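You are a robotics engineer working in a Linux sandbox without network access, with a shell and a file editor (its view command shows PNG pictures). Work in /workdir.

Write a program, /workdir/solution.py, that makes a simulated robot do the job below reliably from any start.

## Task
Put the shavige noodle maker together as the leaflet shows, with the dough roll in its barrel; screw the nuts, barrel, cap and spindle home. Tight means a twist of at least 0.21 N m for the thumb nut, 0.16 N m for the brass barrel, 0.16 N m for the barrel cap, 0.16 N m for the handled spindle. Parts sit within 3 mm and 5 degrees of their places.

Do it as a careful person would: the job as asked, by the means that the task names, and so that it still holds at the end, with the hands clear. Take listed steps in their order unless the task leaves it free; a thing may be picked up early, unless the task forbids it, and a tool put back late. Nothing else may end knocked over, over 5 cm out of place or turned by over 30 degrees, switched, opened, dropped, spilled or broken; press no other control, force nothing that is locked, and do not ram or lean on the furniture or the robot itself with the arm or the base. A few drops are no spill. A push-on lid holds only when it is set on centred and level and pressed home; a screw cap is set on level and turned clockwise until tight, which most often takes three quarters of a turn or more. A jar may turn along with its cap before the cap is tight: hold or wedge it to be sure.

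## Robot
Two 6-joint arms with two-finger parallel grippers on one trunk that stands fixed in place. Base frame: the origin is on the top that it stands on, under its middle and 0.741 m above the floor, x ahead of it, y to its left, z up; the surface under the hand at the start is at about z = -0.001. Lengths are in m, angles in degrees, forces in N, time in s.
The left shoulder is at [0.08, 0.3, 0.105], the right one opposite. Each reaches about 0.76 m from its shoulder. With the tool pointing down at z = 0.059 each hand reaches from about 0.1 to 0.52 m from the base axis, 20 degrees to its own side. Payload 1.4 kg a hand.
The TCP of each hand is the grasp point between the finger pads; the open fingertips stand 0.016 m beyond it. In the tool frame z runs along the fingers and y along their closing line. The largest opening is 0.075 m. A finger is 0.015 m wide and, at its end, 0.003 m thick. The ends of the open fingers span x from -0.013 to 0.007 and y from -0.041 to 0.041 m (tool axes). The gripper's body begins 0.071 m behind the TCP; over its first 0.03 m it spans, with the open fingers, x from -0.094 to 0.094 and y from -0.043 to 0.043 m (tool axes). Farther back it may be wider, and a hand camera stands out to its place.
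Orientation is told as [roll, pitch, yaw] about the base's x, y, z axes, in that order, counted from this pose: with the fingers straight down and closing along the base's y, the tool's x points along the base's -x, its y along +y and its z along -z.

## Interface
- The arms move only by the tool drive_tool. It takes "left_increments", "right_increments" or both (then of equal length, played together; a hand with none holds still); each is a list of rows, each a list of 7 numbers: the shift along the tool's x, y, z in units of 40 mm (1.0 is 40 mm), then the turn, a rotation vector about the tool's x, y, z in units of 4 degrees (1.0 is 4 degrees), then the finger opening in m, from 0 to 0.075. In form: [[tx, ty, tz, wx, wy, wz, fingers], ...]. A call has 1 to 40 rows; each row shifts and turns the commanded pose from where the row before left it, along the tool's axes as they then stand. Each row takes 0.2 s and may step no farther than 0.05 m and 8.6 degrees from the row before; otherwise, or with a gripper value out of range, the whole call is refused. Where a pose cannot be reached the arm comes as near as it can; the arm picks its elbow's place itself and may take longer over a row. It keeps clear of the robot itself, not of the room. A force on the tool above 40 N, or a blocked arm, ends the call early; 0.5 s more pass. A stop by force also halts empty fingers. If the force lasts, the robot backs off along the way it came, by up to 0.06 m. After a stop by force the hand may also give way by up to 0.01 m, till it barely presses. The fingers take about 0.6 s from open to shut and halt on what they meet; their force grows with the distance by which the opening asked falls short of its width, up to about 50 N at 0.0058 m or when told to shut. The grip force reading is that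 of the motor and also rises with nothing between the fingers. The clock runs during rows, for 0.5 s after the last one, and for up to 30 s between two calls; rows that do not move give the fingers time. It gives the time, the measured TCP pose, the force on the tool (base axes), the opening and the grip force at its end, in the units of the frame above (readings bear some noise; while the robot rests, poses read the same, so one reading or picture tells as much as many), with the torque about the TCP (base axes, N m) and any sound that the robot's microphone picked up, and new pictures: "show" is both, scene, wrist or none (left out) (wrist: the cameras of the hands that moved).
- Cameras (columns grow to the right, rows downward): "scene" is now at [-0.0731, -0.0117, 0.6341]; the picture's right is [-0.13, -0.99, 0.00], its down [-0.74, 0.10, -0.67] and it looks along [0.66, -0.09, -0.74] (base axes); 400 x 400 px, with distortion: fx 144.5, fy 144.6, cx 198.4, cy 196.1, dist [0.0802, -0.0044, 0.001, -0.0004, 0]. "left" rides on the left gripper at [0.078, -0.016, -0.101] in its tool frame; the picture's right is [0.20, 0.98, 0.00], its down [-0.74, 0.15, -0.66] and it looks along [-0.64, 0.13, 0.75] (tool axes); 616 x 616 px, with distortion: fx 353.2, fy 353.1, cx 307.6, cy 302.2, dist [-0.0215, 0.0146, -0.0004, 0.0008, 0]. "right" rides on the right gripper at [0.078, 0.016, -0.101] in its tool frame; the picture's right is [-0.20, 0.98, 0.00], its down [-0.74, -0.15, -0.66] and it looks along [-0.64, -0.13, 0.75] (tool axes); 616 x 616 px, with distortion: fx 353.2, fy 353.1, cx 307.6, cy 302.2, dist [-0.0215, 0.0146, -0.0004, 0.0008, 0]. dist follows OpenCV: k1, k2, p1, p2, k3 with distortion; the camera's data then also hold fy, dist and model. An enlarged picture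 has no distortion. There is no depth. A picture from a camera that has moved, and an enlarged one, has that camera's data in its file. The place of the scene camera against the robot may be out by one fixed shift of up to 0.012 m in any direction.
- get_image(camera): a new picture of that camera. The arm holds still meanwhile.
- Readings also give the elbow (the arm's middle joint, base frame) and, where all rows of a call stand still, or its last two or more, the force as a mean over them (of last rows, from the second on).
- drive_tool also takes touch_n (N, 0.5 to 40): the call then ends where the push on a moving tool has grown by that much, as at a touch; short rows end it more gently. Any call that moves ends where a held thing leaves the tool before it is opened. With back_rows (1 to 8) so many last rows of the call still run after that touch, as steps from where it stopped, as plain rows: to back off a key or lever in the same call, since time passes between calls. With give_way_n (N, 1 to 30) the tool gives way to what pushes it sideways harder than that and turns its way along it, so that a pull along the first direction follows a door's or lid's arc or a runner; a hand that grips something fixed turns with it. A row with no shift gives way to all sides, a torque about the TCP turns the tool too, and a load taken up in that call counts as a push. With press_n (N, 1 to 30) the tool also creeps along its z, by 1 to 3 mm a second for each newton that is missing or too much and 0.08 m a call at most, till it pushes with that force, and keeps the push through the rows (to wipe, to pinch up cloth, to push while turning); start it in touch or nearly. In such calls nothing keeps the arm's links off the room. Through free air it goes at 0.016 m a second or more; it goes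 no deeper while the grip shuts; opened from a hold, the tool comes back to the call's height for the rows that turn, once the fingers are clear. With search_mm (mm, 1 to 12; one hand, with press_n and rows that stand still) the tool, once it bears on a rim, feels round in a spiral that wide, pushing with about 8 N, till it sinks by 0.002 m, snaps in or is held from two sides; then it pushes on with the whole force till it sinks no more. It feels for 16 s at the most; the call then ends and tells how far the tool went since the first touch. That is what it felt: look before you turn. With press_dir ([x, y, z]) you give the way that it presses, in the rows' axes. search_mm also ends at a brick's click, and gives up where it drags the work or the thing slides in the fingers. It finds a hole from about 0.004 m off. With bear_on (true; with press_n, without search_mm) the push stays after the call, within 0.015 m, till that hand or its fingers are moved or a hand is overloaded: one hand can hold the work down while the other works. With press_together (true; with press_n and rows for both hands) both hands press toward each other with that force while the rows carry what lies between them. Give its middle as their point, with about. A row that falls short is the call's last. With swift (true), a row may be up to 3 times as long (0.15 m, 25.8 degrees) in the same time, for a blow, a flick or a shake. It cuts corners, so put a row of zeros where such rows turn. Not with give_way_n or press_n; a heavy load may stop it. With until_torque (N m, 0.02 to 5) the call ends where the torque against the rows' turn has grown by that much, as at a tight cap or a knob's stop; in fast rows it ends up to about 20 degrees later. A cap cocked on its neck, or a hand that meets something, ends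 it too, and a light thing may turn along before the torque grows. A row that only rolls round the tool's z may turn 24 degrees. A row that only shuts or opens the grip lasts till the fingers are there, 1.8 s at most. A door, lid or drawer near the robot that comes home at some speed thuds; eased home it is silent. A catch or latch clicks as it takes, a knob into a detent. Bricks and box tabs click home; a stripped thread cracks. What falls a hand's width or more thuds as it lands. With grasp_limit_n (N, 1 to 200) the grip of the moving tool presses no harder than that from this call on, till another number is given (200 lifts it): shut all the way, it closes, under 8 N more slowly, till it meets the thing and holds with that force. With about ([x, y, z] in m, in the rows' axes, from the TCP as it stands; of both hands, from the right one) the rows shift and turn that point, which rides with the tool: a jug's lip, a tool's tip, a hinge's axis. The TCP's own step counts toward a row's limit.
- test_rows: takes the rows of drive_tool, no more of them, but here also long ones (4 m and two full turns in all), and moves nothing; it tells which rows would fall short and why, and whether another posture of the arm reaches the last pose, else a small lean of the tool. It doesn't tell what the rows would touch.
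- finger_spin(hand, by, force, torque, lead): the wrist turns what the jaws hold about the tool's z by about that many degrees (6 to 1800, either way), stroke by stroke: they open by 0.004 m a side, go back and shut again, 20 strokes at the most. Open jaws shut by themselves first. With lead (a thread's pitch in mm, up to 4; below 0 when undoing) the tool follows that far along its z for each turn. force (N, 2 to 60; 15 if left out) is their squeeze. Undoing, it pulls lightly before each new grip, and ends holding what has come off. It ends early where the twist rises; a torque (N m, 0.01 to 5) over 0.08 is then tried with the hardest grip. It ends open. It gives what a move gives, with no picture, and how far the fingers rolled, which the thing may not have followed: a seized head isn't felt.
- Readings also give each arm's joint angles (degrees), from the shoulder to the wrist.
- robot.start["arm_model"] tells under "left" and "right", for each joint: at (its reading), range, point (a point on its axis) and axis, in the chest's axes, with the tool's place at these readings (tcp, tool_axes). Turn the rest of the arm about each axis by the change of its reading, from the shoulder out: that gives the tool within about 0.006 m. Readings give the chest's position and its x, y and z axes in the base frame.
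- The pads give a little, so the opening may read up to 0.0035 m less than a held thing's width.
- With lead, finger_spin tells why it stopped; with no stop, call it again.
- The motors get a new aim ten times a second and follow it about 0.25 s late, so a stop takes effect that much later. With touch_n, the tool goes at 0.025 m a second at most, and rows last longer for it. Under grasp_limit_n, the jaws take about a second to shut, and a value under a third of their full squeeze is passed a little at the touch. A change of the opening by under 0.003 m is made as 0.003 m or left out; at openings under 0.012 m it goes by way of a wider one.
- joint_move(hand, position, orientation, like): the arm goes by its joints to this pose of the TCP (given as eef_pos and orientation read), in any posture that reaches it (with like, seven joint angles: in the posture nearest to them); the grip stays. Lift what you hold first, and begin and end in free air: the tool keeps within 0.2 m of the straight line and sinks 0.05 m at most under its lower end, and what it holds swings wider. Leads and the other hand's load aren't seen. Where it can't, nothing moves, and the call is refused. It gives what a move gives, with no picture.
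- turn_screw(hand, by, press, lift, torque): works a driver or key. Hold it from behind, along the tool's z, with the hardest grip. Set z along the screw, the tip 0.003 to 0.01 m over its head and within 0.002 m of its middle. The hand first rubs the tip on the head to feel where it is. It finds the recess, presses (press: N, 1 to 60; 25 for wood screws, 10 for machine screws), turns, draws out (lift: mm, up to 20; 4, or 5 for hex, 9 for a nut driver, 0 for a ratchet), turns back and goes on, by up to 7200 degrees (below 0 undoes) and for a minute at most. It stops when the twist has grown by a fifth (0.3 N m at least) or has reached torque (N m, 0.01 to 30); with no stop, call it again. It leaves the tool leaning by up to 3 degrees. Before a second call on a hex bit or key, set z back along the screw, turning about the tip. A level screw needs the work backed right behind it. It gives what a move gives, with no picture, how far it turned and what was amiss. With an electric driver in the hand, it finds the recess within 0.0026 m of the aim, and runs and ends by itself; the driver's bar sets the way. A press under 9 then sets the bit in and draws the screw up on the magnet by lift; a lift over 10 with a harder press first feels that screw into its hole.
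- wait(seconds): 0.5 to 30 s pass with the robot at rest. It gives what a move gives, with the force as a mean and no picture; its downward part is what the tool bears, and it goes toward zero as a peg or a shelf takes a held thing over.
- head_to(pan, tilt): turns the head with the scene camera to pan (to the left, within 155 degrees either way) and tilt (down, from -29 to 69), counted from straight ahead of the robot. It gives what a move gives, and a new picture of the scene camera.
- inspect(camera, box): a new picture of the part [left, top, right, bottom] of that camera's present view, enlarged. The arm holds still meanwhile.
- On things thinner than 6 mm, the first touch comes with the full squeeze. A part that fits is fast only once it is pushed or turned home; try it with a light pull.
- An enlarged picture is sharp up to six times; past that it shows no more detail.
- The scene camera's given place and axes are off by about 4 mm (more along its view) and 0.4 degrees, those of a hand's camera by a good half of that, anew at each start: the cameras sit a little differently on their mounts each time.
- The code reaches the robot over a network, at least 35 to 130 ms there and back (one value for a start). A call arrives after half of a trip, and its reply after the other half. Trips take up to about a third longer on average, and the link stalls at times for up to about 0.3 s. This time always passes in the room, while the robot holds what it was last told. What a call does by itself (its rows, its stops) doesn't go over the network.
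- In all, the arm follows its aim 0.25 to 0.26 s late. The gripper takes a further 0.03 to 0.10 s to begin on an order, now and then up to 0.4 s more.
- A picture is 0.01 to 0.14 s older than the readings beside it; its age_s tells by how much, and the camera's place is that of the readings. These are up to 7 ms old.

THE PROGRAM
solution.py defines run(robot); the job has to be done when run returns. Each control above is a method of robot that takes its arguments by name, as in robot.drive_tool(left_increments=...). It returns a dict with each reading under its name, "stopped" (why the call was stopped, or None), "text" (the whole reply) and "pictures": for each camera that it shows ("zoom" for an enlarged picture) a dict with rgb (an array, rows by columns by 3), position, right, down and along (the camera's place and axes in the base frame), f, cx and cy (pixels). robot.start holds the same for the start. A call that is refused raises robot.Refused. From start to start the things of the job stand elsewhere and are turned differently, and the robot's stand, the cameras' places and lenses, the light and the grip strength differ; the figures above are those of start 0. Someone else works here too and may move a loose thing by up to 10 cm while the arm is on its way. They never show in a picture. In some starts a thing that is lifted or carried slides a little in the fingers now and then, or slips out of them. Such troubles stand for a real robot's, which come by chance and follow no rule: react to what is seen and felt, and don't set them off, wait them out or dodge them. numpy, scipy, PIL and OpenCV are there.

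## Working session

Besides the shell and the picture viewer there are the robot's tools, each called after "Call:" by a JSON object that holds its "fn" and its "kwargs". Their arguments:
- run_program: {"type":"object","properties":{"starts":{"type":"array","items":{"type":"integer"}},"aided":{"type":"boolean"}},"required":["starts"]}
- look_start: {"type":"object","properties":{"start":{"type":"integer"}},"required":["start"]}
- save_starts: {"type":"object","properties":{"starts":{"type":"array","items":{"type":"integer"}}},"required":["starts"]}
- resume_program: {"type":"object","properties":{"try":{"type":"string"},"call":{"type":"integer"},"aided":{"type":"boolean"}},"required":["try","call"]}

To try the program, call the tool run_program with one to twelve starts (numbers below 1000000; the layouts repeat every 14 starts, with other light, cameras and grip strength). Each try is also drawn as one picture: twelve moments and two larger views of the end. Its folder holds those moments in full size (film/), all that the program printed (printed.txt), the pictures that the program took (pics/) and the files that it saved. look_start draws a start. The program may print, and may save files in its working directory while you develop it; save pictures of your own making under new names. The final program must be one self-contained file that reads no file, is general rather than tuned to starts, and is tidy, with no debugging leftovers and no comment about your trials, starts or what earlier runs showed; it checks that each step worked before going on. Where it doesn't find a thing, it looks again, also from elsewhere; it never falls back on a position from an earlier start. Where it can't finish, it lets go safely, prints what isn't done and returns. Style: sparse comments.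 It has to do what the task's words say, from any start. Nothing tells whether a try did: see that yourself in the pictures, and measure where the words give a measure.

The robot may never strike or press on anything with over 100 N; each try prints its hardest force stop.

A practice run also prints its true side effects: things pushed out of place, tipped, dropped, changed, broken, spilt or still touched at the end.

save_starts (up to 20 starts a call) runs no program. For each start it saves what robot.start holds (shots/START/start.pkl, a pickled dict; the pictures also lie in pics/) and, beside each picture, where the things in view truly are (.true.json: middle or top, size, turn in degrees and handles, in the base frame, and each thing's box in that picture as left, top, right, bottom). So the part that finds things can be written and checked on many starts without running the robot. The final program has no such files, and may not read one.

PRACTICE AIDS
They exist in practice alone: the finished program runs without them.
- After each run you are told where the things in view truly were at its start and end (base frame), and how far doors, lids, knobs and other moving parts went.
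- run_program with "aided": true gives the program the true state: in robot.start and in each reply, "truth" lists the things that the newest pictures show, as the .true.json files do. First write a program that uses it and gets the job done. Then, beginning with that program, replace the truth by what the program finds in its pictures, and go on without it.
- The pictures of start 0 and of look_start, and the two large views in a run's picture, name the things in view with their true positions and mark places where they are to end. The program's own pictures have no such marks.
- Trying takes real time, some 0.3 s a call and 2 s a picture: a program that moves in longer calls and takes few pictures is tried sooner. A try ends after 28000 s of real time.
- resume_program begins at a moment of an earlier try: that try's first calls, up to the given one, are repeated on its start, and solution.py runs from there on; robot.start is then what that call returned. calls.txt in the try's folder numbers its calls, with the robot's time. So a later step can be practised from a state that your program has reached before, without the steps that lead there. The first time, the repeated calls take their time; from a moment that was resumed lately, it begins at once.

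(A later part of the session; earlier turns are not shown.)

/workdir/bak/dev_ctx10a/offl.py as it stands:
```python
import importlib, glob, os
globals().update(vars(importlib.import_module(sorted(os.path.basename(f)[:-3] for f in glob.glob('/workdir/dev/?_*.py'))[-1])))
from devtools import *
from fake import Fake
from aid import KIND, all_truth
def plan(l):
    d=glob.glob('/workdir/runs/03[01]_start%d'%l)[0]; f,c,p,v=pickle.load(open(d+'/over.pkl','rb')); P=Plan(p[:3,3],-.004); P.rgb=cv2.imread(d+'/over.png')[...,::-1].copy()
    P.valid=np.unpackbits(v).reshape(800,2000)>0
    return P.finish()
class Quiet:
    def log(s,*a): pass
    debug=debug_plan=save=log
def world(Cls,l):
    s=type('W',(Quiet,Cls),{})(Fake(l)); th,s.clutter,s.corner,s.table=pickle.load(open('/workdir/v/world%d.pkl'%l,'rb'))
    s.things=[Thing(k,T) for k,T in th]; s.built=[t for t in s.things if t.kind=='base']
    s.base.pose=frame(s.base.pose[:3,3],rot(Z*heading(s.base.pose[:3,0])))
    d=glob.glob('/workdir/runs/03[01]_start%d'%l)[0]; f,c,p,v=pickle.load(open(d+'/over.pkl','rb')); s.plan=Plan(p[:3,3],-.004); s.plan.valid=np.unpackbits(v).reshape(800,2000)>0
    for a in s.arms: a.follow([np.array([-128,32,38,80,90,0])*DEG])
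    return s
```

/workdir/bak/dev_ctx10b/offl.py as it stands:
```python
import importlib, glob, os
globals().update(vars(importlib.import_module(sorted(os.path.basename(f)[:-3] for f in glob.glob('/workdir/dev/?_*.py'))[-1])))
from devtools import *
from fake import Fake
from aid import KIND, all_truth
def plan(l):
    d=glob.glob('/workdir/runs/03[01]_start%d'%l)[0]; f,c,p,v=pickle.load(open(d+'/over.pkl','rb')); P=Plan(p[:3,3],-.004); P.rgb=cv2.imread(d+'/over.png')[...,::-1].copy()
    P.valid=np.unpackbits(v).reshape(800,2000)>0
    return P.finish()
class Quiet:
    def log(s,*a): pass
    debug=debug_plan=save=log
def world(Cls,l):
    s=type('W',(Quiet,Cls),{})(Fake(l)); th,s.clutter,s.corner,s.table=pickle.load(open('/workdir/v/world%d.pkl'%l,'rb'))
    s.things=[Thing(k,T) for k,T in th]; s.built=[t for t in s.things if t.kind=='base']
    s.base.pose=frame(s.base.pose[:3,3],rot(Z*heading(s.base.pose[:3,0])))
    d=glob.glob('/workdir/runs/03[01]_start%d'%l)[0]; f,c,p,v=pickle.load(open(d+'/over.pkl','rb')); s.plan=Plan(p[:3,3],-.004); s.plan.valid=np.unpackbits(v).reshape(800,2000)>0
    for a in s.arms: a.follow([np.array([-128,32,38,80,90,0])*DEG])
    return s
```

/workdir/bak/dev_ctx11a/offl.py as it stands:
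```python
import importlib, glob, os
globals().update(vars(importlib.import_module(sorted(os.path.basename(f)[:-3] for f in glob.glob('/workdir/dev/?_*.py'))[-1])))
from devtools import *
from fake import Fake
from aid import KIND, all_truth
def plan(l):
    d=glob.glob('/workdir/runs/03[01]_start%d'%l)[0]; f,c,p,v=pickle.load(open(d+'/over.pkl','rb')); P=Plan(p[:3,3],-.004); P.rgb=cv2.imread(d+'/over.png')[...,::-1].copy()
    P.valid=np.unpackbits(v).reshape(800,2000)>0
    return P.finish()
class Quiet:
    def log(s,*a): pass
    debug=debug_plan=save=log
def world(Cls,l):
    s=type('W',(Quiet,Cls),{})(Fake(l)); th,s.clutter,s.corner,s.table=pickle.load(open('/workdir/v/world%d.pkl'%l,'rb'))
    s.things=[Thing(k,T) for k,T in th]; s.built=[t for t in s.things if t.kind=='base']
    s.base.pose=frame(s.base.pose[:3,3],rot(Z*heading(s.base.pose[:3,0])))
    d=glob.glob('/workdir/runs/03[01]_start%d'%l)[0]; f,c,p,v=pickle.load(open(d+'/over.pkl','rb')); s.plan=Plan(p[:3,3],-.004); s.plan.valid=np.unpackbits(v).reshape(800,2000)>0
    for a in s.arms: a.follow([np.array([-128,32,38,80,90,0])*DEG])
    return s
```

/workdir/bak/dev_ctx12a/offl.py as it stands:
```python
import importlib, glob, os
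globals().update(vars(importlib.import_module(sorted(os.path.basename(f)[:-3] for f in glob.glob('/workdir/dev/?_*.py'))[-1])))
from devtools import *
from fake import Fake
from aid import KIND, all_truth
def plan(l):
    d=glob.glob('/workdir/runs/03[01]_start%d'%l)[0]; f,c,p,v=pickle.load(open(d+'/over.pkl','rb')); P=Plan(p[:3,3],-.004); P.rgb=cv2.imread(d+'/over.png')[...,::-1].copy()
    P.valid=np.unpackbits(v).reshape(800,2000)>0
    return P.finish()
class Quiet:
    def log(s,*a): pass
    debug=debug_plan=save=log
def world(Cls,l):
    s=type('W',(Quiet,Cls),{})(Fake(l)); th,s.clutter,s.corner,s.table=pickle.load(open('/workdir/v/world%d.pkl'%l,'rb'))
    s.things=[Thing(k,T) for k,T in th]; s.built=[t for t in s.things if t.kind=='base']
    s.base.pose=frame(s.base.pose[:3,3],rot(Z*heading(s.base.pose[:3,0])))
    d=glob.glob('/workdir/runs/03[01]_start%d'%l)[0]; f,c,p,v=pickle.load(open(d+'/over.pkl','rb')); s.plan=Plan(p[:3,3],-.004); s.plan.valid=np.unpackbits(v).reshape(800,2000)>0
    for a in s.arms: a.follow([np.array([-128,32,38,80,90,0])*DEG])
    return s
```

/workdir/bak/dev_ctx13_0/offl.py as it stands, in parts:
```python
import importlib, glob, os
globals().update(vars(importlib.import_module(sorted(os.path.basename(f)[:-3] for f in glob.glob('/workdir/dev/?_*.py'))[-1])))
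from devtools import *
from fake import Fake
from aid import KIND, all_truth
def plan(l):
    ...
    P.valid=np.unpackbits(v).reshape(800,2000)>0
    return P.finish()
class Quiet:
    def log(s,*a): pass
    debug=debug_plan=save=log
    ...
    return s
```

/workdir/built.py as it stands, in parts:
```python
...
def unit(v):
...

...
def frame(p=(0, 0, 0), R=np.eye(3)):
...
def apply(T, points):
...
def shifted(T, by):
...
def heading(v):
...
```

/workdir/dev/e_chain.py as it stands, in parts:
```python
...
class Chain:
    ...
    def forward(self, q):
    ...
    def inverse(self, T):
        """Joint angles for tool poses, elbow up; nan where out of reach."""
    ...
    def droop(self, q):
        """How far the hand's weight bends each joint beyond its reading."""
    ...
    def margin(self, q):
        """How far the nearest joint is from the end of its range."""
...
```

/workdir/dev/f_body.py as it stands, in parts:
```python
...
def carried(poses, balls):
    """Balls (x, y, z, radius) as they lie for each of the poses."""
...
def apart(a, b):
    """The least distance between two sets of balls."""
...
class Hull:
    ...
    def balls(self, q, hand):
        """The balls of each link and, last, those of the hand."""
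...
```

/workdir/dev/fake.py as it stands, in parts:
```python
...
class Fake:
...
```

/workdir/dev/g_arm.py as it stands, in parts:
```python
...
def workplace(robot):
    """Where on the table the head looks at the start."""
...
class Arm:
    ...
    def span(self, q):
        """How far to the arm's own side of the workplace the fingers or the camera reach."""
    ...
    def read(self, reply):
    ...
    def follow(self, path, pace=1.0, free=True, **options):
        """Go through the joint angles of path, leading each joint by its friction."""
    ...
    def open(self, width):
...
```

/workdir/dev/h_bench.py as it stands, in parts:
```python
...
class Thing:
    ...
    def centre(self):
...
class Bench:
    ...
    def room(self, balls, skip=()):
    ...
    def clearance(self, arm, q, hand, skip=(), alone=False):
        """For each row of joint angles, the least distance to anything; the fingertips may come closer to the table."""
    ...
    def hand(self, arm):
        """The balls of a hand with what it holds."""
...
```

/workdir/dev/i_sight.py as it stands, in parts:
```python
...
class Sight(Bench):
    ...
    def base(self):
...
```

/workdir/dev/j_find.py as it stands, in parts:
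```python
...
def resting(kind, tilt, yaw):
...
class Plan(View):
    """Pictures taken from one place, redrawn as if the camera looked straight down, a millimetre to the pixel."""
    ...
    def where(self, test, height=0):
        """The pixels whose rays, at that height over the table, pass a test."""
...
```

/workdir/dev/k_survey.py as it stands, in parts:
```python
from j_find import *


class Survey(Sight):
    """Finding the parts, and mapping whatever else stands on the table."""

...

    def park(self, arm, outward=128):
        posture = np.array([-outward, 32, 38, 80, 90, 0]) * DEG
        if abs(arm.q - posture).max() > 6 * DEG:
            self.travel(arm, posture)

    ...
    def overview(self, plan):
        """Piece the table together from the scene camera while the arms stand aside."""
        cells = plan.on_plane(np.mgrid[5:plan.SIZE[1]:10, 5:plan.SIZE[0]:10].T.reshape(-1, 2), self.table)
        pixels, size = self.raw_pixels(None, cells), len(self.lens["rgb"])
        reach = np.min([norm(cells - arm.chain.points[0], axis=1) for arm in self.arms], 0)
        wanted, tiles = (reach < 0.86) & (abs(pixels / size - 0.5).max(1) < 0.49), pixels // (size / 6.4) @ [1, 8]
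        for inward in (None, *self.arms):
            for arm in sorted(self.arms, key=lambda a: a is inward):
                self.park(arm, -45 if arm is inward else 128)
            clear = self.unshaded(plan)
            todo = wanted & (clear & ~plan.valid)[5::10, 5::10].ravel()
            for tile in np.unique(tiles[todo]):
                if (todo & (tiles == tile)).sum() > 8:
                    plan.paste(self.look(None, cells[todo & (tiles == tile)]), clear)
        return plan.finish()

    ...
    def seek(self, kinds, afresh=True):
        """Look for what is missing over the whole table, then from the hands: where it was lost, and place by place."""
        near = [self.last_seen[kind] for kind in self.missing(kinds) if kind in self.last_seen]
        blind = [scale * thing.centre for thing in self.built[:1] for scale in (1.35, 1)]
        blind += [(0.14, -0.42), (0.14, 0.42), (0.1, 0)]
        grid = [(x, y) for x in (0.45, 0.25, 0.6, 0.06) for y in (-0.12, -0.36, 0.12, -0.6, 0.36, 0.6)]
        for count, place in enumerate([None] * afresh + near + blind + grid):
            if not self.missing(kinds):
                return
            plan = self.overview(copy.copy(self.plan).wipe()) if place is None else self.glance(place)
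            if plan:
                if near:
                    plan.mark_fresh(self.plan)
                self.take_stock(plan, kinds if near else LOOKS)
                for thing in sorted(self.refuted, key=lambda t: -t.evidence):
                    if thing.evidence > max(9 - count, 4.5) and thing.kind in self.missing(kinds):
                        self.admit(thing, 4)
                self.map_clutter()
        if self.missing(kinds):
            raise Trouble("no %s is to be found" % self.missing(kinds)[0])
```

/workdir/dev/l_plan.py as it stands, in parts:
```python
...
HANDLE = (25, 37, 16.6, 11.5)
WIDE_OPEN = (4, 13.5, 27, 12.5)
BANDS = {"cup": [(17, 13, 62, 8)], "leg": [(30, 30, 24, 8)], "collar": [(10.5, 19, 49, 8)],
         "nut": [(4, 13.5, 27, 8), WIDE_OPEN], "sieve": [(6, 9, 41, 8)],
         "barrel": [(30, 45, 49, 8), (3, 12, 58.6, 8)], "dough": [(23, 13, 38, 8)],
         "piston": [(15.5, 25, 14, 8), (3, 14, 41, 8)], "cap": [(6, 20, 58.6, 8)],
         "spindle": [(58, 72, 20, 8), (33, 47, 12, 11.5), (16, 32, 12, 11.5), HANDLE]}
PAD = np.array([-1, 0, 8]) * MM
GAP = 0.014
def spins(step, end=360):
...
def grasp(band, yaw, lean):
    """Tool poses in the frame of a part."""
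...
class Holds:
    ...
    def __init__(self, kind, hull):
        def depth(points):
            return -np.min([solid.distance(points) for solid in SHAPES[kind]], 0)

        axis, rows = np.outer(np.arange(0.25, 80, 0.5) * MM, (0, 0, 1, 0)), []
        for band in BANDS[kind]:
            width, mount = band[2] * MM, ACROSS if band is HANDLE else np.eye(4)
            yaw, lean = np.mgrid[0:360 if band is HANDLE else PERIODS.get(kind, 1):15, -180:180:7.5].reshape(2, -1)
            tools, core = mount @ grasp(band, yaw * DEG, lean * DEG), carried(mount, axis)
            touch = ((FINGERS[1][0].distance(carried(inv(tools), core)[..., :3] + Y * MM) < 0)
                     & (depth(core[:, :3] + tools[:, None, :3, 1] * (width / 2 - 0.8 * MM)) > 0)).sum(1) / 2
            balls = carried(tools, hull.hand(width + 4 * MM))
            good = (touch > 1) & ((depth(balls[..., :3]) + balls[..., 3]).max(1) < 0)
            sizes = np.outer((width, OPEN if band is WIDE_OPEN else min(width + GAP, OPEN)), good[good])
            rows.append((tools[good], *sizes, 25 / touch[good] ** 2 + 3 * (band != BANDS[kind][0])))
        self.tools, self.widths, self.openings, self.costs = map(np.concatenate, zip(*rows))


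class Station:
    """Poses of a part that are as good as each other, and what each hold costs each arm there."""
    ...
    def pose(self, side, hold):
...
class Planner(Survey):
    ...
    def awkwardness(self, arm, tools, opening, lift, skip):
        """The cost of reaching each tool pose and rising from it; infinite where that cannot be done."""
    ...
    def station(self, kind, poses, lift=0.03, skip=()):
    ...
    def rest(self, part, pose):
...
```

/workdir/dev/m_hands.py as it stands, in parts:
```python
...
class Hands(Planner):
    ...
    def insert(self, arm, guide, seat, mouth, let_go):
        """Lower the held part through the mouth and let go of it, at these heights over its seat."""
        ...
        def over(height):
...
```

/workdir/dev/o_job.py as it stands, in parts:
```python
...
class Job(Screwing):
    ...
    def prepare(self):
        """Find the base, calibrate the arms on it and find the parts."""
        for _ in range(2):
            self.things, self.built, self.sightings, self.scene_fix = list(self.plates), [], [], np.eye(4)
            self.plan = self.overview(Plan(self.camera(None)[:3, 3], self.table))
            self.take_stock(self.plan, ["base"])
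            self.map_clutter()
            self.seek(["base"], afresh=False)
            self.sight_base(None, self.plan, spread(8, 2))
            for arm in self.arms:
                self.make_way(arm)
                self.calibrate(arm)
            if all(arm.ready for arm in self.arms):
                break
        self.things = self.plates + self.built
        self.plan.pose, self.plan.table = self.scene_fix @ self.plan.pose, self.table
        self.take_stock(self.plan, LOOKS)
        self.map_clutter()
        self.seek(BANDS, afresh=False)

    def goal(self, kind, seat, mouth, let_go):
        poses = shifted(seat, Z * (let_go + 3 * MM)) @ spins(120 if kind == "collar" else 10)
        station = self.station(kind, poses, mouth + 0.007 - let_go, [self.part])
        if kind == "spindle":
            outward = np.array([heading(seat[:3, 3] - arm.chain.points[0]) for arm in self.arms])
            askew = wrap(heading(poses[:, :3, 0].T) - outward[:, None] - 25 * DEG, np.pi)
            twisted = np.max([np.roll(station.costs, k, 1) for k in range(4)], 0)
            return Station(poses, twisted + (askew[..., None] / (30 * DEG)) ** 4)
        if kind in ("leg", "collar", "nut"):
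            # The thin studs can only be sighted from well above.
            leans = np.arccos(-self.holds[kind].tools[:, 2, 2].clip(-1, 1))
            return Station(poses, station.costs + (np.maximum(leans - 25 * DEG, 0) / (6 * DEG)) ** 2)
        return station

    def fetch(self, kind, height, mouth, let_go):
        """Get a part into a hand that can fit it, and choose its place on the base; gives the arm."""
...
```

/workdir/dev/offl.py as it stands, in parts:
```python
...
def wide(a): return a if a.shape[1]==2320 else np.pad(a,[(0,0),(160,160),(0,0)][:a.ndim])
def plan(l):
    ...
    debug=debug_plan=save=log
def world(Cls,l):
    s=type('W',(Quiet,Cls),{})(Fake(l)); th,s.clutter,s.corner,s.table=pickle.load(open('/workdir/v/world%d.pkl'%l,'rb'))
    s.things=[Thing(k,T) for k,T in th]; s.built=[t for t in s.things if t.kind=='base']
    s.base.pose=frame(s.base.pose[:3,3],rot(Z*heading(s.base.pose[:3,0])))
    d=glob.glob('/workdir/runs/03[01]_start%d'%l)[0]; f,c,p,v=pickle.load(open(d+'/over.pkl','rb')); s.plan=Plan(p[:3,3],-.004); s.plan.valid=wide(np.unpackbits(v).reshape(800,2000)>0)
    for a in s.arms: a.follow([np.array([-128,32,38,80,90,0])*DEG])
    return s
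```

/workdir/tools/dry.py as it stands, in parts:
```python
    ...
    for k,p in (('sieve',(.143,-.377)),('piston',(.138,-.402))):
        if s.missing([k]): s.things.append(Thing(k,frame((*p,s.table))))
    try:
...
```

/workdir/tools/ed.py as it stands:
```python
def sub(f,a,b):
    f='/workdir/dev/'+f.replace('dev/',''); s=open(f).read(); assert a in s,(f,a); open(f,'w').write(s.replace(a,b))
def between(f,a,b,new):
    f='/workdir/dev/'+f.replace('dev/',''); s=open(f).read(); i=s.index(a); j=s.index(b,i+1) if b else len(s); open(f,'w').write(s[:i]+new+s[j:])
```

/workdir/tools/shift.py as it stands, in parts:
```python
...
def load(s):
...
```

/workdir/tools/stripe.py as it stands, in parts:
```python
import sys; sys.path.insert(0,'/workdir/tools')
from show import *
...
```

```bash
cd /workdir; cat > /tmp/e2.py <<'E'
import sys; sys.path.insert(0,'/workdir/tools')
from ed import *
sub('k_survey.py','''from j_find import *

''','''from j_find import *

ASIDE, FOLDED, INWARD = np.array([(-128, 32, 38, 80, 90, 0), (-20, -20, 75, 80, 90, 0), (45, 32, 38, 80, 90, 0)]) * DEG

''')
sub('k_survey.py','''    def park(self, arm, outward=128):
        posture = np.array([-outward, 32, 38, 80, 90, 0]) * DEG
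''','''    def park(self, arm, inward=False):
        posture = INWARD if inward else ASIDE if arm.span(ASIDE) < self.SPAN else FOLDED
''')
sub('k_survey.py','self.park(arm, -45 if arm is inward else 128)','self.park(arm, arm is inward)')
sub('k_survey.py','''        grid = [(x, y) for x in (0.45, 0.25, 0.6, 0.06) for y in (-0.12, -0.36, 0.12, -0.6, 0.36, 0.6)]
''','''        across = workplace(self.robot)[1] + 0.24 * np.array([0, -1, 1, -2, 2, -3, 3])
        grid = [(x, y) for x in (0.45, 0.25, 0.6, 0.06) for y in across]
''')
sub('o_job.py','''        """Find the base, calibrate the arms on it and find the parts."""
''','''        """Find the base, calibrate the arms on it and find the parts."""
        pan = min(max(self.robot.start["head pan, tilt"][0], -28), 28)
        self.lens = self.robot.head_to(pan=pan, tilt=58)["pictures"]["scene"]
''')
E
python /tmp/e2.py
python - <<'E'
s=open('/workdir/dev/offl.py').read()
i=s.index('def world')
s=s[:i]+'''SHIFTS={40:-.4,68:-.4,110:-.4,124:-.4,152:-.4,194:-.4,54:-.1,138:-.1,166:-.1,132:-.3,136:.1}
def world(Cls,n):
    l=n%14; by=Y*SHIFTS.get(n,0)
    s=type('W',(Quiet,Cls),{})(Fake(n)); th,s.clutter,s.corner,s.table=pickle.load(open('/workdir/v/world%d.pkl'%l,'rb')); s.corner=s.corner+by
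    s.things=[Thing(k,T if k=='plate' else shifted(T,by)) for k,T in th]; s.built=[t for t in s.things if t.kind=='base']
    s.base.pose=frame(s.base.pose[:3,3],rot(Z*heading(s.base.pose[:3,0])))
    d=glob.glob('/workdir/runs/03[01]_start%d'%l)[0]; f,c,p,v=pickle.load(open(d+'/over.pkl','rb')); s.plan=Plan(p[:3,3],-.004); s.plan.valid=wide(np.unpackbits(v).reshape(800,2000)>0)
    for a in s.arms: a.follow([ASIDE if a.span(ASIDE)<s.SPAN else FOLDED])
    return s
'''
open('/workdir/dev/offl.py','w').write(s)
E
export OMP_NUM_THREADS=1 OPENBLAS_NUM_THREADS=1; (timeout 550 python tools/dry.py 68 54 > /tmp/p0.txt 2>&1 & timeout 550 python tools/dry.py 132 136 > /tmp/p1.txt 2>&1; wait); cat /tmp/p0.txt /tmp/p1.txt
```

```text
Traceback (most recent call last):
  File "/workdir/tools/dry.py", line 23, in <module>
    for st in STEPS: s.step(*st)
                     ~~~~~~^^^^^
  File "/workdir/dev/o_job.py", line 106, in step
    arm = self.fetch(kind, height, mouth, let_go)
  File "/workdir/dev/o_job.py", line 68, in fetch
    side, hold, station = self.next_move(parts[i], starts[i], goals[j])
                          ~~~~~~~~~~~~~~^^^^^^^^^^^^^^^^^^^^^^^^^^^^^^^
  File "/workdir/dev/l_plan.py", line 136, in next_move
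    raise Trouble("no hand can bring the %s to its place" % part.kind)
a_geom.Trouble: no hand can bring the barrel to its place

68  NO WITNESS cpu 35s sim 459s calls 280
54 barr R l-52 | spin R l37 | [ 30. -33.  57.  57.  12.] wit az98 el5 d0.31 cpu 38s sim 758s calls 500
Traceback (most recent call last):
  File "/workdir/tools/dry.py", line 23, in <module>
    for st in STEPS: s.step(*st)
                     ~~~~~~^^^^^
  File "/workdir/dev/o_job.py", line 106, in step
    arm = self.fetch(kind, height, mouth, let_go)
  File "/workdir/dev/o_job.py", line 68, in fetch
    side, hold, station = self.next_move(parts[i], starts[i], goals[j])
                          ~~~~~~~~~~~~~~^^^^^^^^^^^^^^^^^^^^^^^^^^^^^^^
  File "/workdir/dev/l_plan.py", line 136, in next_move
    raise Trouble("no hand can bring the %s to its place" % part.kind)
a_geom.Trouble: no hand can bring the sieve to its place

132  NO WITNESS cpu 35s sim 430s calls 261
136 spin R l37 | [ 30. -31.  59.  59.  19.] wit az99 el4 d0.41 cpu 37s sim 750s calls 496
```

```bash
cd /workdir; cat > /tmp/t.py <<'E'
import sys,json; sys.path.insert(0,'/workdir/dev')
from offl import *
for n in (68,132):
    s=world(Job,n); print(n,[a.chain.points[0] for a in s.arms])
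    T={}
    for f in glob.glob('shots/%d/pics/*.true.json'%n):
        d=json.load(open(f)); d=d if isinstance(d,list) else d.get('things',d)
        for t in d: T[t['name']+str(np.round(t['centre'],2))]=t
    for k,t in T.items(): print('   ',t['name'],t['centre'],t.get('yaw'),t.get('tilt'))
    for t in s.things[2:]:
        if t.kind in BANDS:
            st=s.rest(t,t.pose); print(t.kind,t.centre.round(3),t.pose[:3,2].round(1),'dist %.3f'%norm((t.centre-s.arms[1].chain.points[0])[:2]),np.isfinite(st.best).sum(1),st.best.min(1))
E
python /tmp/t.py
```

```text
68 [array([0.06, 0.3 , 0.06]), array([ 0.06, -0.3 ,  0.06])]
    steel catch cup [0.139, -0.822, 0.006] -31.0 0
    teak leg [0.293, -0.308, 0.021] 102.0 0
    teak leg [0.233, -0.226, 0.021] -154.0 0
    teak leg [0.16, -0.533, 0.021] -124.0 0
    three-armed collar [0.411, -0.347, 0.001] 98.0 0
    noodle sieve [0.235, -0.676, -0.003] -176.0 0
    steamed dough roll [0.23, -0.82, 0.009] -89.0 0
    thumb nut [0.082, -0.432, -0.001] 31.0 0
    brass barrel [0.45, -0.93, 0.018] 147.0 95
    barrel cap [0.376, -0.814, 0.011] -17.0 0
    handled spindle [0.568, -0.815, 0.029] -150.0 0
    round spice tin [0.308, 0.171, 0.024] -90.0 0
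    window cup lid [0.383, -0.144, 0.001] 90.0 0
    black cover knob [0.463, -0.144, 0.004] 90.0 0
    masoor dal cup [0.303, -0.144, 0.011] 90.0 0
    leaflet [0.608, 0.171, 0.123] -90.0 0
collar [ 0.44 -0.35  0.01] [-0. -0.  1.] dist 0.385 [ 0 95] [ inf 0.42]
barrel [ 0.46 -0.94  0.03] [-0.8  0.5 -0.1] dist 0.751 [0 0] [inf inf]
cap [ 0.39 -0.82  0.02] [-0. -0.  1.] dist 0.612 [0 2] [ inf 3.51]
spindle [ 0.58 -0.82  0.04] [-0.  0.  1.] dist 0.735 [ 0 10] [  inf 27.33]
leg [ 0.31 -0.31  0.03] [-0. -0.  1.] dist 0.247 [ 2 15] [5.51 0.09]
leg [ 0.25 -0.23  0.03] [ 0. -0.  1.] dist 0.201 [ 6 15] [2.33 0.06]
leg [ 0.17 -0.54  0.03] [-0. -0.  1.] dist 0.262 [ 0 16] [ inf 0.11]
piston [ 0.47 -0.62  0.01] [-0.  0.  1.] dist 0.524 [ 0 16] [inf 1.7]
cup [ 0.15 -0.82  0.02] [-0.  0.  1.] dist 0.531 [ 0 10] [ inf 1.74]
dough [ 0.24 -0.82  0.02] [-0. -0.  1.] dist 0.551 [0 8] [ inf 2.22]
sieve [ 0.24 -0.68  0.01] [-0.  0.  1.] dist 0.422 [ 0 12] [ inf 0.65]
nut [ 0.09 -0.43  0.01] [-0.  0.  1.] dist 0.140 [ 0 12] [inf 0.5]
nut [ 0.23 -0.37  0.01] [-0. -0.  1.] dist 0.182 [ 0 23] [ inf 0.23]
nut [ 0.17 -0.36  0.01] [-0. -0.  1.] dist 0.128 [ 0 12] [ inf 0.39]
132 [array([0.06, 0.3 , 0.06]), array([ 0.06, -0.3 ,  0.06])]
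    steel catch cup [0.201, -0.523, 0.015] -37.0 0
    teak leg [0.259, -0.102, 0.03] 39.0 0
    teak leg [0.213, -0.134, 0.03] -175.0 0
    teak leg [0.155, -0.231, 0.03] -129.0 0
    three-armed collar [0.379, -0.091, 0.01] -74.0 0
    steamed dough roll [0.382, -0.708, 0.018] 177.0 0
    teak piston [0.204, -0.619, 0.013] -166.0 0
    thumb nut [0.098, -0.118, 0.008] 137.0 0
    thumb nut [0.457, -0.238, 0.008] -53.0 0
    thumb nut [0.147, -0.18, 0.008] 67.0 0
    brass barrel [0.315, -0.508, 0.027] 12.0 95
    barrel cap [0.375, -0.635, 0.02] 101.0 0
    handled spindle [0.464, -0.571, 0.009] -93.0 87
    chilli powder cup [0.38, 0.216, 0.02] 91.0 0
    window cup lid [0.46, 0.218, 0.01] 91.0 0
    round spice tin [0.302, 0.37, 0.033] -89.0 0
collar [ 0.35 -0.1   0.  ] [ 0. -0.  1.] dist 0.356 [46 83] [1.17 0.31]
barrel [ 0.3  -0.51  0.02] [ 1.   0.2 -0.1] dist 0.322 [ 0 30] [ inf 0.38]
cap [ 0.36 -0.64  0.01] [0. 0. 1.] dist 0.451 [ 0 12] [inf 0.9]
spindle [ 0.45 -0.57 -0.  ] [-1.   0.1 -0. ] dist 0.478 [ 0 24] [ inf 2.31]
leg [ 0.14 -0.23  0.02] [ 0. -0.  1.] dist 0.109 [6 6] [1.88 2.04]
leg [ 0.2  -0.14  0.02] [ 0. -0.  1.] dist 0.219 [15 16] [0.91 0.07]
leg [ 0.25 -0.1   0.02] [ 0. -0.  1.] dist 0.274 [14 16] [0.84 0.11]
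piston [ 0.19 -0.62  0.01] [0. 0. 1.] dist 0.346 [ 0 26] [ inf 0.26]
cup [ 0.19 -0.53  0.01] [-0.  0.  1.] dist 0.259 [ 0 13] [ inf 0.08]
dough [ 0.37 -0.71  0.01] [ 0. -0.  1.] dist 0.510 [ 0 12] [inf 1.5]
sieve [ 0.13 -0.36 -0.  ] [-0.  0.  1.] dist 0.094 [0 0] [inf inf]
nut [ 0.09 -0.12 -0.  ] [-0. -0.  1.] dist 0.185 [24 24] [0.76 0.24]
nut [ 0.14 -0.18 -0.  ] [-0. -0.  1.] dist 0.142 [14 13] [1.28 0.46]
nut [ 0.44 -0.24 -0.  ] [-0. -0.  1.] dist 0.389 [ 0 24] [ inf 0.63]
```

```bash
cd /workdir; sed -i "s/s.things.append(Thing(k,frame((\*p,s.table))))/s.things.append(Thing(k,frame((p[0],p[1]+SHIFTS.get(l,0),s.table))))/" tools/dry.py; cat > /tmp/t.py <<'E'
import sys,json; sys.path.insert(0,'/workdir/dev')
from offl import *
s=world(Job,68); a=s.arms[1]
print(a.chain.points,a.chain.home[:3,3])
b=[t for t in s.things if t.kind=='barrel'][0]
b.pose=resting('barrel',95,147); b.pose=shifted(b.pose,np.array([.45,-.93,s.table])-apply(b.pose,b.middle)*(1,1,0))
for band in ((30,45,49,8),(40,55,49,8),(50,65,49,8),(55,70,49,8),(60,72,49,8)):
    best=[]
    for lean in np.arange(-180,180,3.75):
        tools=b.pose@spins(5)@grasp(band,0,lean*DEG)
        out=unit((tools[:,:3,3]-a.chain.points[0])*(1,1,0))
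        for d in np.arange(.06,-.061,-.004):
            q=a.chain.inverse(shifted(tools,d*out)); ok=a.chain.margin(q)>3*DEG
            if ok.any():
                c=s.clearance(a,q[ok],a.hull.hand(.063),[b],True)
                if (c>0).any():
                    k=np.flatnonzero(ok)[c.argmax()]; best.append((round(d*1000),lean,np.round(q[k]/DEG),tools[k,:3,2].round(2),tools[k,2,1].round(2),c.max().round(3))); break
    print(band); [print('   ',*x) for x in sorted(best,key=lambda x:-x[0])[:3]]
sp=[t for t in s.things if t.kind=='spindle'][0]; st=s.rest(sp,sp.pose); H=s.holds['spindle']
for h in np.flatnonzero(np.isfinite(st.best[1])):
    T=st.pose(1,h)@H.tools[h]; q=a.chain.inverse(T); print(h,st.best[1,h].round(1),H.widths[h],H.costs[h].round(1),T[:3,3],T[:3,2].round(2),np.round(q/DEG),s.clearance(a,q[None],a.hull.hand(H.openings[h]),[sp],True))
E
python /tmp/t.py
```

```text
[[ 0.06 -0.3   0.06]
 [ 0.08 -0.3   0.11]
 [ 0.08 -0.3   0.37]
 [ 0.32 -0.3   0.43]
 [ 0.4  -0.3   0.47]
 [ 0.43 -0.3   0.43]] [ 0.57 -0.3   0.39]
(30, 45, 49, 8)
    -20 -48.75 [-52.  76.  28.  15. 106. -44.] [ 0.3  -0.83 -0.47] -0.7 0.001
    -20 -45.0 [-55.  75.  27.  20.  96. -38.] [ 0.41 -0.75 -0.52] -0.57 0.002
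    -28 -52.5 [-51.  80.  18.  24. 109. -43.] [ 0.24 -0.83 -0.51] -0.7 0.003
(40, 55, 49, 8)
    -8 -45.0 [-55.  78.  20.  23.  95. -39.] [ 0.41 -0.75 -0.52] -0.57 0.001
    -16 -48.75 [-54.  75.  28.  20. 102. -41.] [ 0.33 -0.79 -0.52] -0.64 0.003
    -20 -52.5 [-52.  77.  24.  21. 109. -43.] [ 0.24 -0.83 -0.51] -0.7 0.002
(50, 65, 49, 8)
    0 -45.0 [-56.  76.  24.  21.  95. -39.] [ 0.41 -0.75 -0.52] -0.57 0.0
    -4 -48.75 [-54.  78.  22.  22. 101. -41.] [ 0.33 -0.79 -0.52] -0.64 0.003
    -12 -52.5 [-52.  75.  27.  19. 108. -44.] [ 0.24 -0.83 -0.51] -0.7 0.001
(55, 70, 49, 8)
    0 -48.75 [-54.  77.  24.  21. 101. -41.] [ 0.33 -0.79 -0.52] -0.64 0.001
    -4 -52.5 [-52.  80.  19.  23. 108. -44.] [ 0.24 -0.83 -0.51] -0.7 0.001
    -4 -45.0 [-57.  74.  28.  22.  91. -36.] [ 0.44 -0.71 -0.55] -0.5 0.0
(60, 72, 49, 8)
    0 -52.5 [-53.  78.  22.  22. 108. -44.] [ 0.24 -0.83 -0.51] -0.7 0.0
    -4 -48.75 [-55.  74.  28.  23.  97. -38.] [ 0.36 -0.75 -0.56] -0.57 0.0
    -12 -45.0 [-59.  75.  22.  31.  83. -30.] [ 0.51 -0.62 -0.6 ] -0.34 0.001
917 27.3 0.0166 3.1 [ 0.54 -0.83  0.07] [ 0.64 -0.61 -0.47] [-53.  64.  48.   6.  82.  94.] [0.01]
948 33.9 0.0166 3.0 [ 0.54 -0.83  0.07] [ 0.85 -0.49 -0.21] [-57.  70.  52. -18.  64.  91.] [0.01]
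949 33.5 0.0166 3.1 [ 0.54 -0.83  0.07] [ 0.77 -0.59 -0.22] [-55.  66.  60. -22.  73.  92.] [0.01]
950 33.3 0.0166 3.1 [ 0.54 -0.83  0.07] [ 0.69 -0.69 -0.23] [-53.  63.  65. -24.  83.  92.] [0.01]
1281 27.7 0.0166 3.1 [ 0.54 -0.83  0.07] [ 0.81 -0.41 -0.42] [-49.  61.  53.   2.  70. -84.] [0.01]
1282 28.1 0.0166 3.1 [ 0.54 -0.83  0.07] [ 0.87 -0.31 -0.38] [-51.  62.  52.   2.  61. -85.] [0.01]
1283 28.9 0.0166 3.1 [ 0.54 -0.83  0.07] [ 0.92 -0.19 -0.34] [-54.  65.  48.   3.  51. -86.] [0.01]
1314 43.7 0.0166 3.1 [ 0.54 -0.83  0.07] [ 0.85 -0.49 -0.21] [-49.  60.  69. -27.  72. -87.] [0.]
1315 33.9 0.0166 3.1 [ 0.54 -0.83  0.07] [ 0.91 -0.37 -0.19] [-51.  62.  67. -26.  62. -87.] [0.01]
1316 36.5 0.0166 3.1 [ 0.54 -0.83  0.07] [ 0.95 -0.25 -0.17] [-53.  64.  63. -25.  52. -88.] [0.]
```

```bash
cd /workdir; cat > /tmp/e3.py <<'E'
import sys; sys.path.insert(0,'/workdir/tools')
from ed import *
sub('l_plan.py','''WIDE_OPEN = (4, 13.5, 27, 12.5)
''','''WIDE_OPEN = (4, 13.5, 27, 12.5)
WALL = (61, 0, 5.5, 8)
''')
sub('l_plan.py','(3, 12, 58.6, 8)], "dough"','(3, 12, 58.6, 8), WALL], "dough"')
sub('l_plan.py','''PAD = np''','''MOUNTS = {HANDLE: ACROSS, WALL: frame(21.75 * MM * Y)}
PAD = np''')
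sub('l_plan.py','ACROSS if band is HANDLE else np.eye(4)','MOUNTS.get(band, np.eye(4))')
sub('o_job.py','''        return station

''','''        # A pinch on the wall only serves to bring a part nearer.
        return Station(poses, np.where(self.holds[kind].widths > 0.01, station.costs, np.inf))

''')
E
python /tmp/e3.py; cat > /tmp/t.py <<'E'
import sys,json; sys.path.insert(0,'/workdir/dev')
from offl import *
s=world(Job,68); a=s.arms[1]
sp=[t for t in s.things if t.kind=='barrel'][0]; st=s.rest(sp,sp.pose); H=s.holds['barrel']; print((H.widths<.01).sum())
for h in np.flatnonzero(np.isfinite(st.best[1])):
    T=st.pose(1,h)@H.tools[h]; q=a.chain.inverse(T); print(h,st.best[1,h].round(1),H.widths[h],H.costs[h].round(1),T[:3,3],T[:3,2].round(2),T[:3,1].round(2),np.round(q/DEG),s.clearance(a,q[None],a.hull.hand(H.openings[h]),[sp],True))
E
python /tmp/t.py;  export OMP_NUM_THREADS=1 OPENBLAS_NUM_THREADS=1; (timeout 450 python tools/dry.py 68 > /tmp/p0.txt 2>&1 & timeout 450 python tools/dry.py 132 > /tmp/p1.txt 2>&1; wait); cat /tmp/p0.txt /tmp/p1.txt
```

```text
5
Traceback (most recent call last):
  File "/workdir/tools/dry.py", line 23, in <module>
    for st in STEPS: s.step(*st)
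                     ~~~~~~^^^^^
  File "/workdir/dev/o_job.py", line 107, in step
    arm = self.fetch(kind, height, mouth, let_go)
  File "/workdir/dev/o_job.py", line 69, in fetch
    side, hold, station = self.next_move(parts[i], starts[i], goals[j])
                          ~~~~~~~~~~~~~~^^^^^^^^^^^^^^^^^^^^^^^^^^^^^^^
  File "/workdir/dev/l_plan.py", line 138, in next_move
    raise Trouble("no hand can bring the %s to its place" % part.kind)
a_geom.Trouble: no hand can bring the barrel to its place

68  NO WITNESS cpu 34s sim 459s calls 280
Traceback (most recent call last):
  File "/workdir/tools/dry.py", line 23, in <module>
    for st in STEPS: s.step(*st)
                     ~~~~~~^^^^^
  File "/workdir/dev/o_job.py", line 107, in step
    arm = self.fetch(kind, height, mouth, let_go)
  File "/workdir/dev/o_job.py", line 69, in fetch
    side, hold, station = self.next_move(parts[i], starts[i], goals[j])
                          ~~~~~~~~~~~~~~^^^^^^^^^^^^^^^^^^^^^^^^^^^^^^^
  File "/workdir/dev/l_plan.py", line 138, in next_move
    raise Trouble("no hand can bring the %s to its place" % part.kind)
a_geom.Trouble: no hand can bring the sieve to its place

132  NO WITNESS cpu 34s sim 430s calls 261
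```

```bash
cd /workdir; cat > /tmp/t.py <<'E'
import sys,json; sys.path.insert(0,'/workdir/dev')
from offl import *
s=world(Job,68); a=s.arms[1]
b=[t for t in s.things if t.kind=='barrel'][0]; H=s.holds['barrel']
for h in np.flatnonzero(H.widths<.01):
    print('hold',H.tools[h][:3,3],H.tools[h][:3,2],H.costs[h])
    T=b.pose@spins(10)@H.tools[h]; q=a.chain.inverse(T); c=s.clearance(a,q,a.hull.hand(H.openings[h]),[b],True)
    for k in np.argsort(-c)[:3]: print('   ',T[k,:3,3].round(3),T[k,:3,2],T[k,:3,1],np.round(q[k]/DEG),c[k]*1000)
for n in (6,132,146):
  for f in glob.glob('shots/%d/pics/*.true.json'%n):
    d=json.load(open(f)); d=d if isinstance(d,list) else d.get('things',d)
    print(n,[(t['name'],t['centre']) for t in d if 'sieve' in t['name']])
print([t.centre for t in world(Job,6).things if t.kind=='sieve'])
E
python /tmp/t.py; grep -h "sieve" runs/0*_start{6,20,34,62}/log.txt | grep found | head -5
```

```text
hold [-0.    0.02  0.08] [ 0.26  0.   -0.97] 3.1479289940828403
    [ 0.43 -0.91  0.05] [ 0.67 -0.74  0.06] [-0.05  0.03  1.  ] [-67.  76.  60. -50.  71.  92.] -11.088982486532052
    [ 0.43 -0.91  0.04] [ 0.67 -0.74  0.1 ] [0.05 0.18 0.98] [-66.  77.  61. -54.  71.  83.] -14.042528272438705
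    [ 0.43 -0.9   0.04] [ 0.67 -0.72  0.15] [0.14 0.32 0.94] [-66.  77.  61. -57.  71.  74.] -17.77645271562163
hold [-0.    0.02  0.08] [ 0.38  0.   -0.92] 3.16
    [ 0.43 -0.91  0.05] [ 0.57 -0.82  0.06] [-0.05  0.03  1.  ] [-65.  73.  66. -53.  81.  92.] -10.710289411327924
    [ 0.42 -0.91  0.05] [ 0.57 -0.82 -0.01] [-0.14 -0.11  0.98] [-65.  72.  66. -48.  80. 100.] -18.539607699593454
    [ 0.43 -0.91  0.04] [ 0.57 -0.81  0.12] [0.05 0.18 0.98] [-64.  75.  66. -58.  81.  83.] -18.690045715485184
hold [-0.    0.02  0.08] [ 0.5   0.   -0.87] 3.1479289940828403
    [ 0.43 -0.91  0.05] [ 0.45 -0.89  0.05] [-0.05  0.03  1.  ] [-62.  72.  70. -55.  91.  92.] -11.994977733988007
    [ 0.42 -0.91  0.05] [ 0.46 -0.89 -0.03] [-0.14 -0.11  0.98] [-63.  70.  70. -48.  90. 100.] -16.68371318885284
    [ 0.42 -0.92  0.05] [ 0.48 -0.87 -0.12] [-0.23 -0.26  0.94] [-63.  68.  70. -41.  88. 109.] -22.984112024273724
hold [-0.01  0.02  0.08] [ 0.61  0.   -0.79] 3.1371742112482854
    [ 0.43 -0.91  0.05] [ 0.35 -0.94 -0.06] [-0.14 -0.11  0.98] [-60.  68.  72. -47.  99. 101.] -14.581058498880054
    [ 0.42 -0.92  0.05] [ 0.37 -0.92 -0.16] [-0.23 -0.26  0.94] [-61.  66.  72. -38.  97. 109.] -18.537811277768622
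    [ 0.43 -0.91  0.05] [ 0.33 -0.94  0.05] [-0.05  0.03  1.  ] [-60.  71.  72. -55. 101.  92.] -20.77743057112153
hold [-0.01  0.02  0.08] [ 0.71  0.   -0.71] 3.1479289940828403
    [ 0.42 -0.92  0.05] [ 0.24 -0.95 -0.2 ] [-0.23 -0.26  0.94] [-59.  65.  71. -34. 106. 110.] -15.003130977453157
    [ 0.43 -0.91  0.05] [ 0.22 -0.97 -0.08] [-0.14 -0.11  0.98] [-58.  67.  72. -45. 109. 101.] -22.694257769039822
    [ 0.43 -0.91  0.05] [ 0.21 -0.98  0.04] [-0.05  0.03  1.  ] [-57.  71.  72. -55. 110.  91.] -27.746183163452454
6 [('noodle sieve', [0.134, -0.064, -0.003])]
6 [('noodle sieve', [0.134, -0.064, -0.003])]
6 [('noodle sieve', [0.134, -0.064, -0.003])]
132 []
132 []
132 []
146 [('noodle sieve', [0.134, -0.064, -0.003])]
146 [('noodle sieve', [0.134, -0.064, -0.003])]
146 [('noodle sieve', [0.134, -0.064, -0.003])]
[array([ 0.13, -0.06, -0.  ])]
85 167s found sieve 0.81 [132.79 -63.48  -1.84] [-0.02  0.    1.  ]
247 624s found sieve 0.81 [132.57 -63.6   -1.97] [-0.02  0.    1.  ]
88 172s found sieve 0.81 [130.49 -64.88   3.05] [-0.02  0.01  1.  ]
91 180s found sieve 0.8 [136.27 -62.04  -0.67] [-0.02  0.    1.  ]
85 170s found sieve 0.84 [139.   -63.32   2.98] [ 0. -0.  1.]
```

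```bash
cd /workdir; cat > /tmp/t.py <<'E'
import sys,json; sys.path.insert(0,'/workdir/dev')
from offl import *
def terms(self,arm,q,hand,skip):
    other=self.other(arm); fixed=[POLE]+other.hull.balls(other.q,other.hull.hand(other.width)[::-9])[:1]
    knuckles = KNUCKLES + FINGER_DOTS[-1][0] - hand[0]; knuckles = np.vstack([knuckles, knuckles * (1, -1, 1, 1)])
    links=arm.hull.balls(q[None],hand); balls=np.concatenate(links[2:],1); outer = np.concatenate(links[3:5] + [links[5][:, hand[:, 3] > 2 * MM], links[5][:, ::12]], 1)
    heights = balls[..., 2] - balls[..., 3] - self.table;heights[:, -len(hand):] += 0.006 * (norm(hand[:, :3], axis=1) < 0.05)
    read = inv(arm.chain.stand) @ arm.chain.forward(q[None] - arm.offsets - arm.chain.droop(q[None]))
    return np.round(1000*np.ravel([self.room(balls, skip), heights.min(1), apart(carried(read, knuckles), self.feet),apart(outer, np.concatenate(links[:2], 1)) - 0.008,apart(np.concatenate([links[2], outer], 1), np.vstack(fixed)) + 0.004]),1)
s=world(Job,132)
b=[t for t in s.things if t.kind=='sieve'][0]; H=s.holds['sieve']; b.pose=frame((.134,-.364,s.table)); print(s.table)
for a in s.arms:
  rows=[]
  for h in range(len(H.tools)):
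    T=b.pose@spins(10)@H.tools[h]; q=a.chain.inverse(T); c=s.clearance(a,q,a.hull.hand(H.openings[h]),[b],True)
    rows+=[(c[k],T[k],q[k],h) for k in range(len(T)) if c[k]>-1]
  print(a.side)
  for c,T,q,h in sorted(rows,key=lambda r:-r[0])[:8]: print('  ',T[:3,2],T[:3,1],np.round(q/DEG),terms(s,a,q,a.hull.hand(H.openings[h]),[b]),s.awkwardness(a,T[None],H.openings[h],.03,[b]))
E
python /tmp/t.py
```

```text
-0.008294437356529944
left
   [-0.27 -0.75 -0.61] [ 0.94 -0.34  0.  ] [ 79.  67.  39.  26.  66. -20.] [ -6.   -2.6  -2.6 185.1 -11.5] [inf]
   [-0.14 -0.78 -0.61] [ 0.98 -0.17  0.  ] [ 80.  62.  49.  18.  75. -12.] [-16.8  -2.6  -9.8 187.2 -16.1] [inf]
   [-0.15 -0.85 -0.5 ] [ 0.98 -0.17  0.  ] [ 80.  57.  64.  -0.  73. -10.] [-17.7 -22.3  -9.5 190.5 -17.1] [inf]
   [-0.3  -0.81 -0.5 ] [ 0.94 -0.34  0.  ] [ 78.  60.  58.   6.  62. -18.] [ -6.5 -22.3  -2.3 189.6 -13.4] [inf]
   [-0.43 -0.75 -0.5 ] [ 0.87 -0.5   0.  ] [ 76.  66.  45.  17.  53. -26.] [  6.1 -22.3  -0.3 187.4  -9.9] [inf]
   [-0.   -0.71 -0.71] [ 1. -0.  0.] [83. 75. 20. 40. 85. -5.] [ -2.   11.  -15.6 179.9 -22.9] [inf]
   [ 0.12 -0.7  -0.71] [0.98 0.17 0.  ] [84. 74. 22. 39. 93.  3.] [-11.4  11.  -20.6 180.4 -23.5] [inf]
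   [-0.   -0.87 -0.5 ] [ 1. -0.  0.] [82. 56. 68. -3. 83. -4.] [ -2.2 -22.3 -16.9 190.8 -24.2] [inf]
right
   [-0.3   0.53 -0.79] [0.87 0.5  0.  ] [-52.  18. 131.  68.  85.   6.] [  0.6   4.7   7.6   1.8 316.5] [14.16]
   [-0.17  0.47 -0.87] [0.94 0.34 0.  ] [-57.   9. 136.  65.  84.  11.] [  4.6  11.   -1.6   1.9 284.4] [inf]
   [-0.25  0.43 -0.87] [0.87 0.5  0.  ] [-52.  10. 135.  65.  86.   7.] [  6.7  11.    5.7  -4.8 286.3] [inf]
   [-0.13  0.36 -0.92] [0.94 0.34 0.  ] [-56.   0. 140.  62.  85.  13.] [  4.4  11.   -4.9  -1.3 246.9] [inf]
   [-0.21  0.57 -0.79] [0.94 0.34 0.  ] [-58.  17. 132.  68.  83.  10.] [ -5.2   4.7   1.8   6.6 319.3] [inf]
   [-0.11  0.6  -0.79] [0.98 0.17 0.  ] [-64.  16. 134.  67.  80.  13.] [ -1.    4.8  -5.8  11.5 317.5] [inf]
   [-0.53 -0.3  -0.79] [-0.5   0.87  0.  ] [  2.  10. 141.  63. 107. -23.] [ -7.3   4.7  16.5  -6.1 245.8] [inf]
   [-0.36 -0.13 -0.92] [-0.34  0.94  0.  ] [ -9.  -5. 145.  60. 101. -27.] [ 13.9  11.   20.7  -7.8 225.1] [inf]
```

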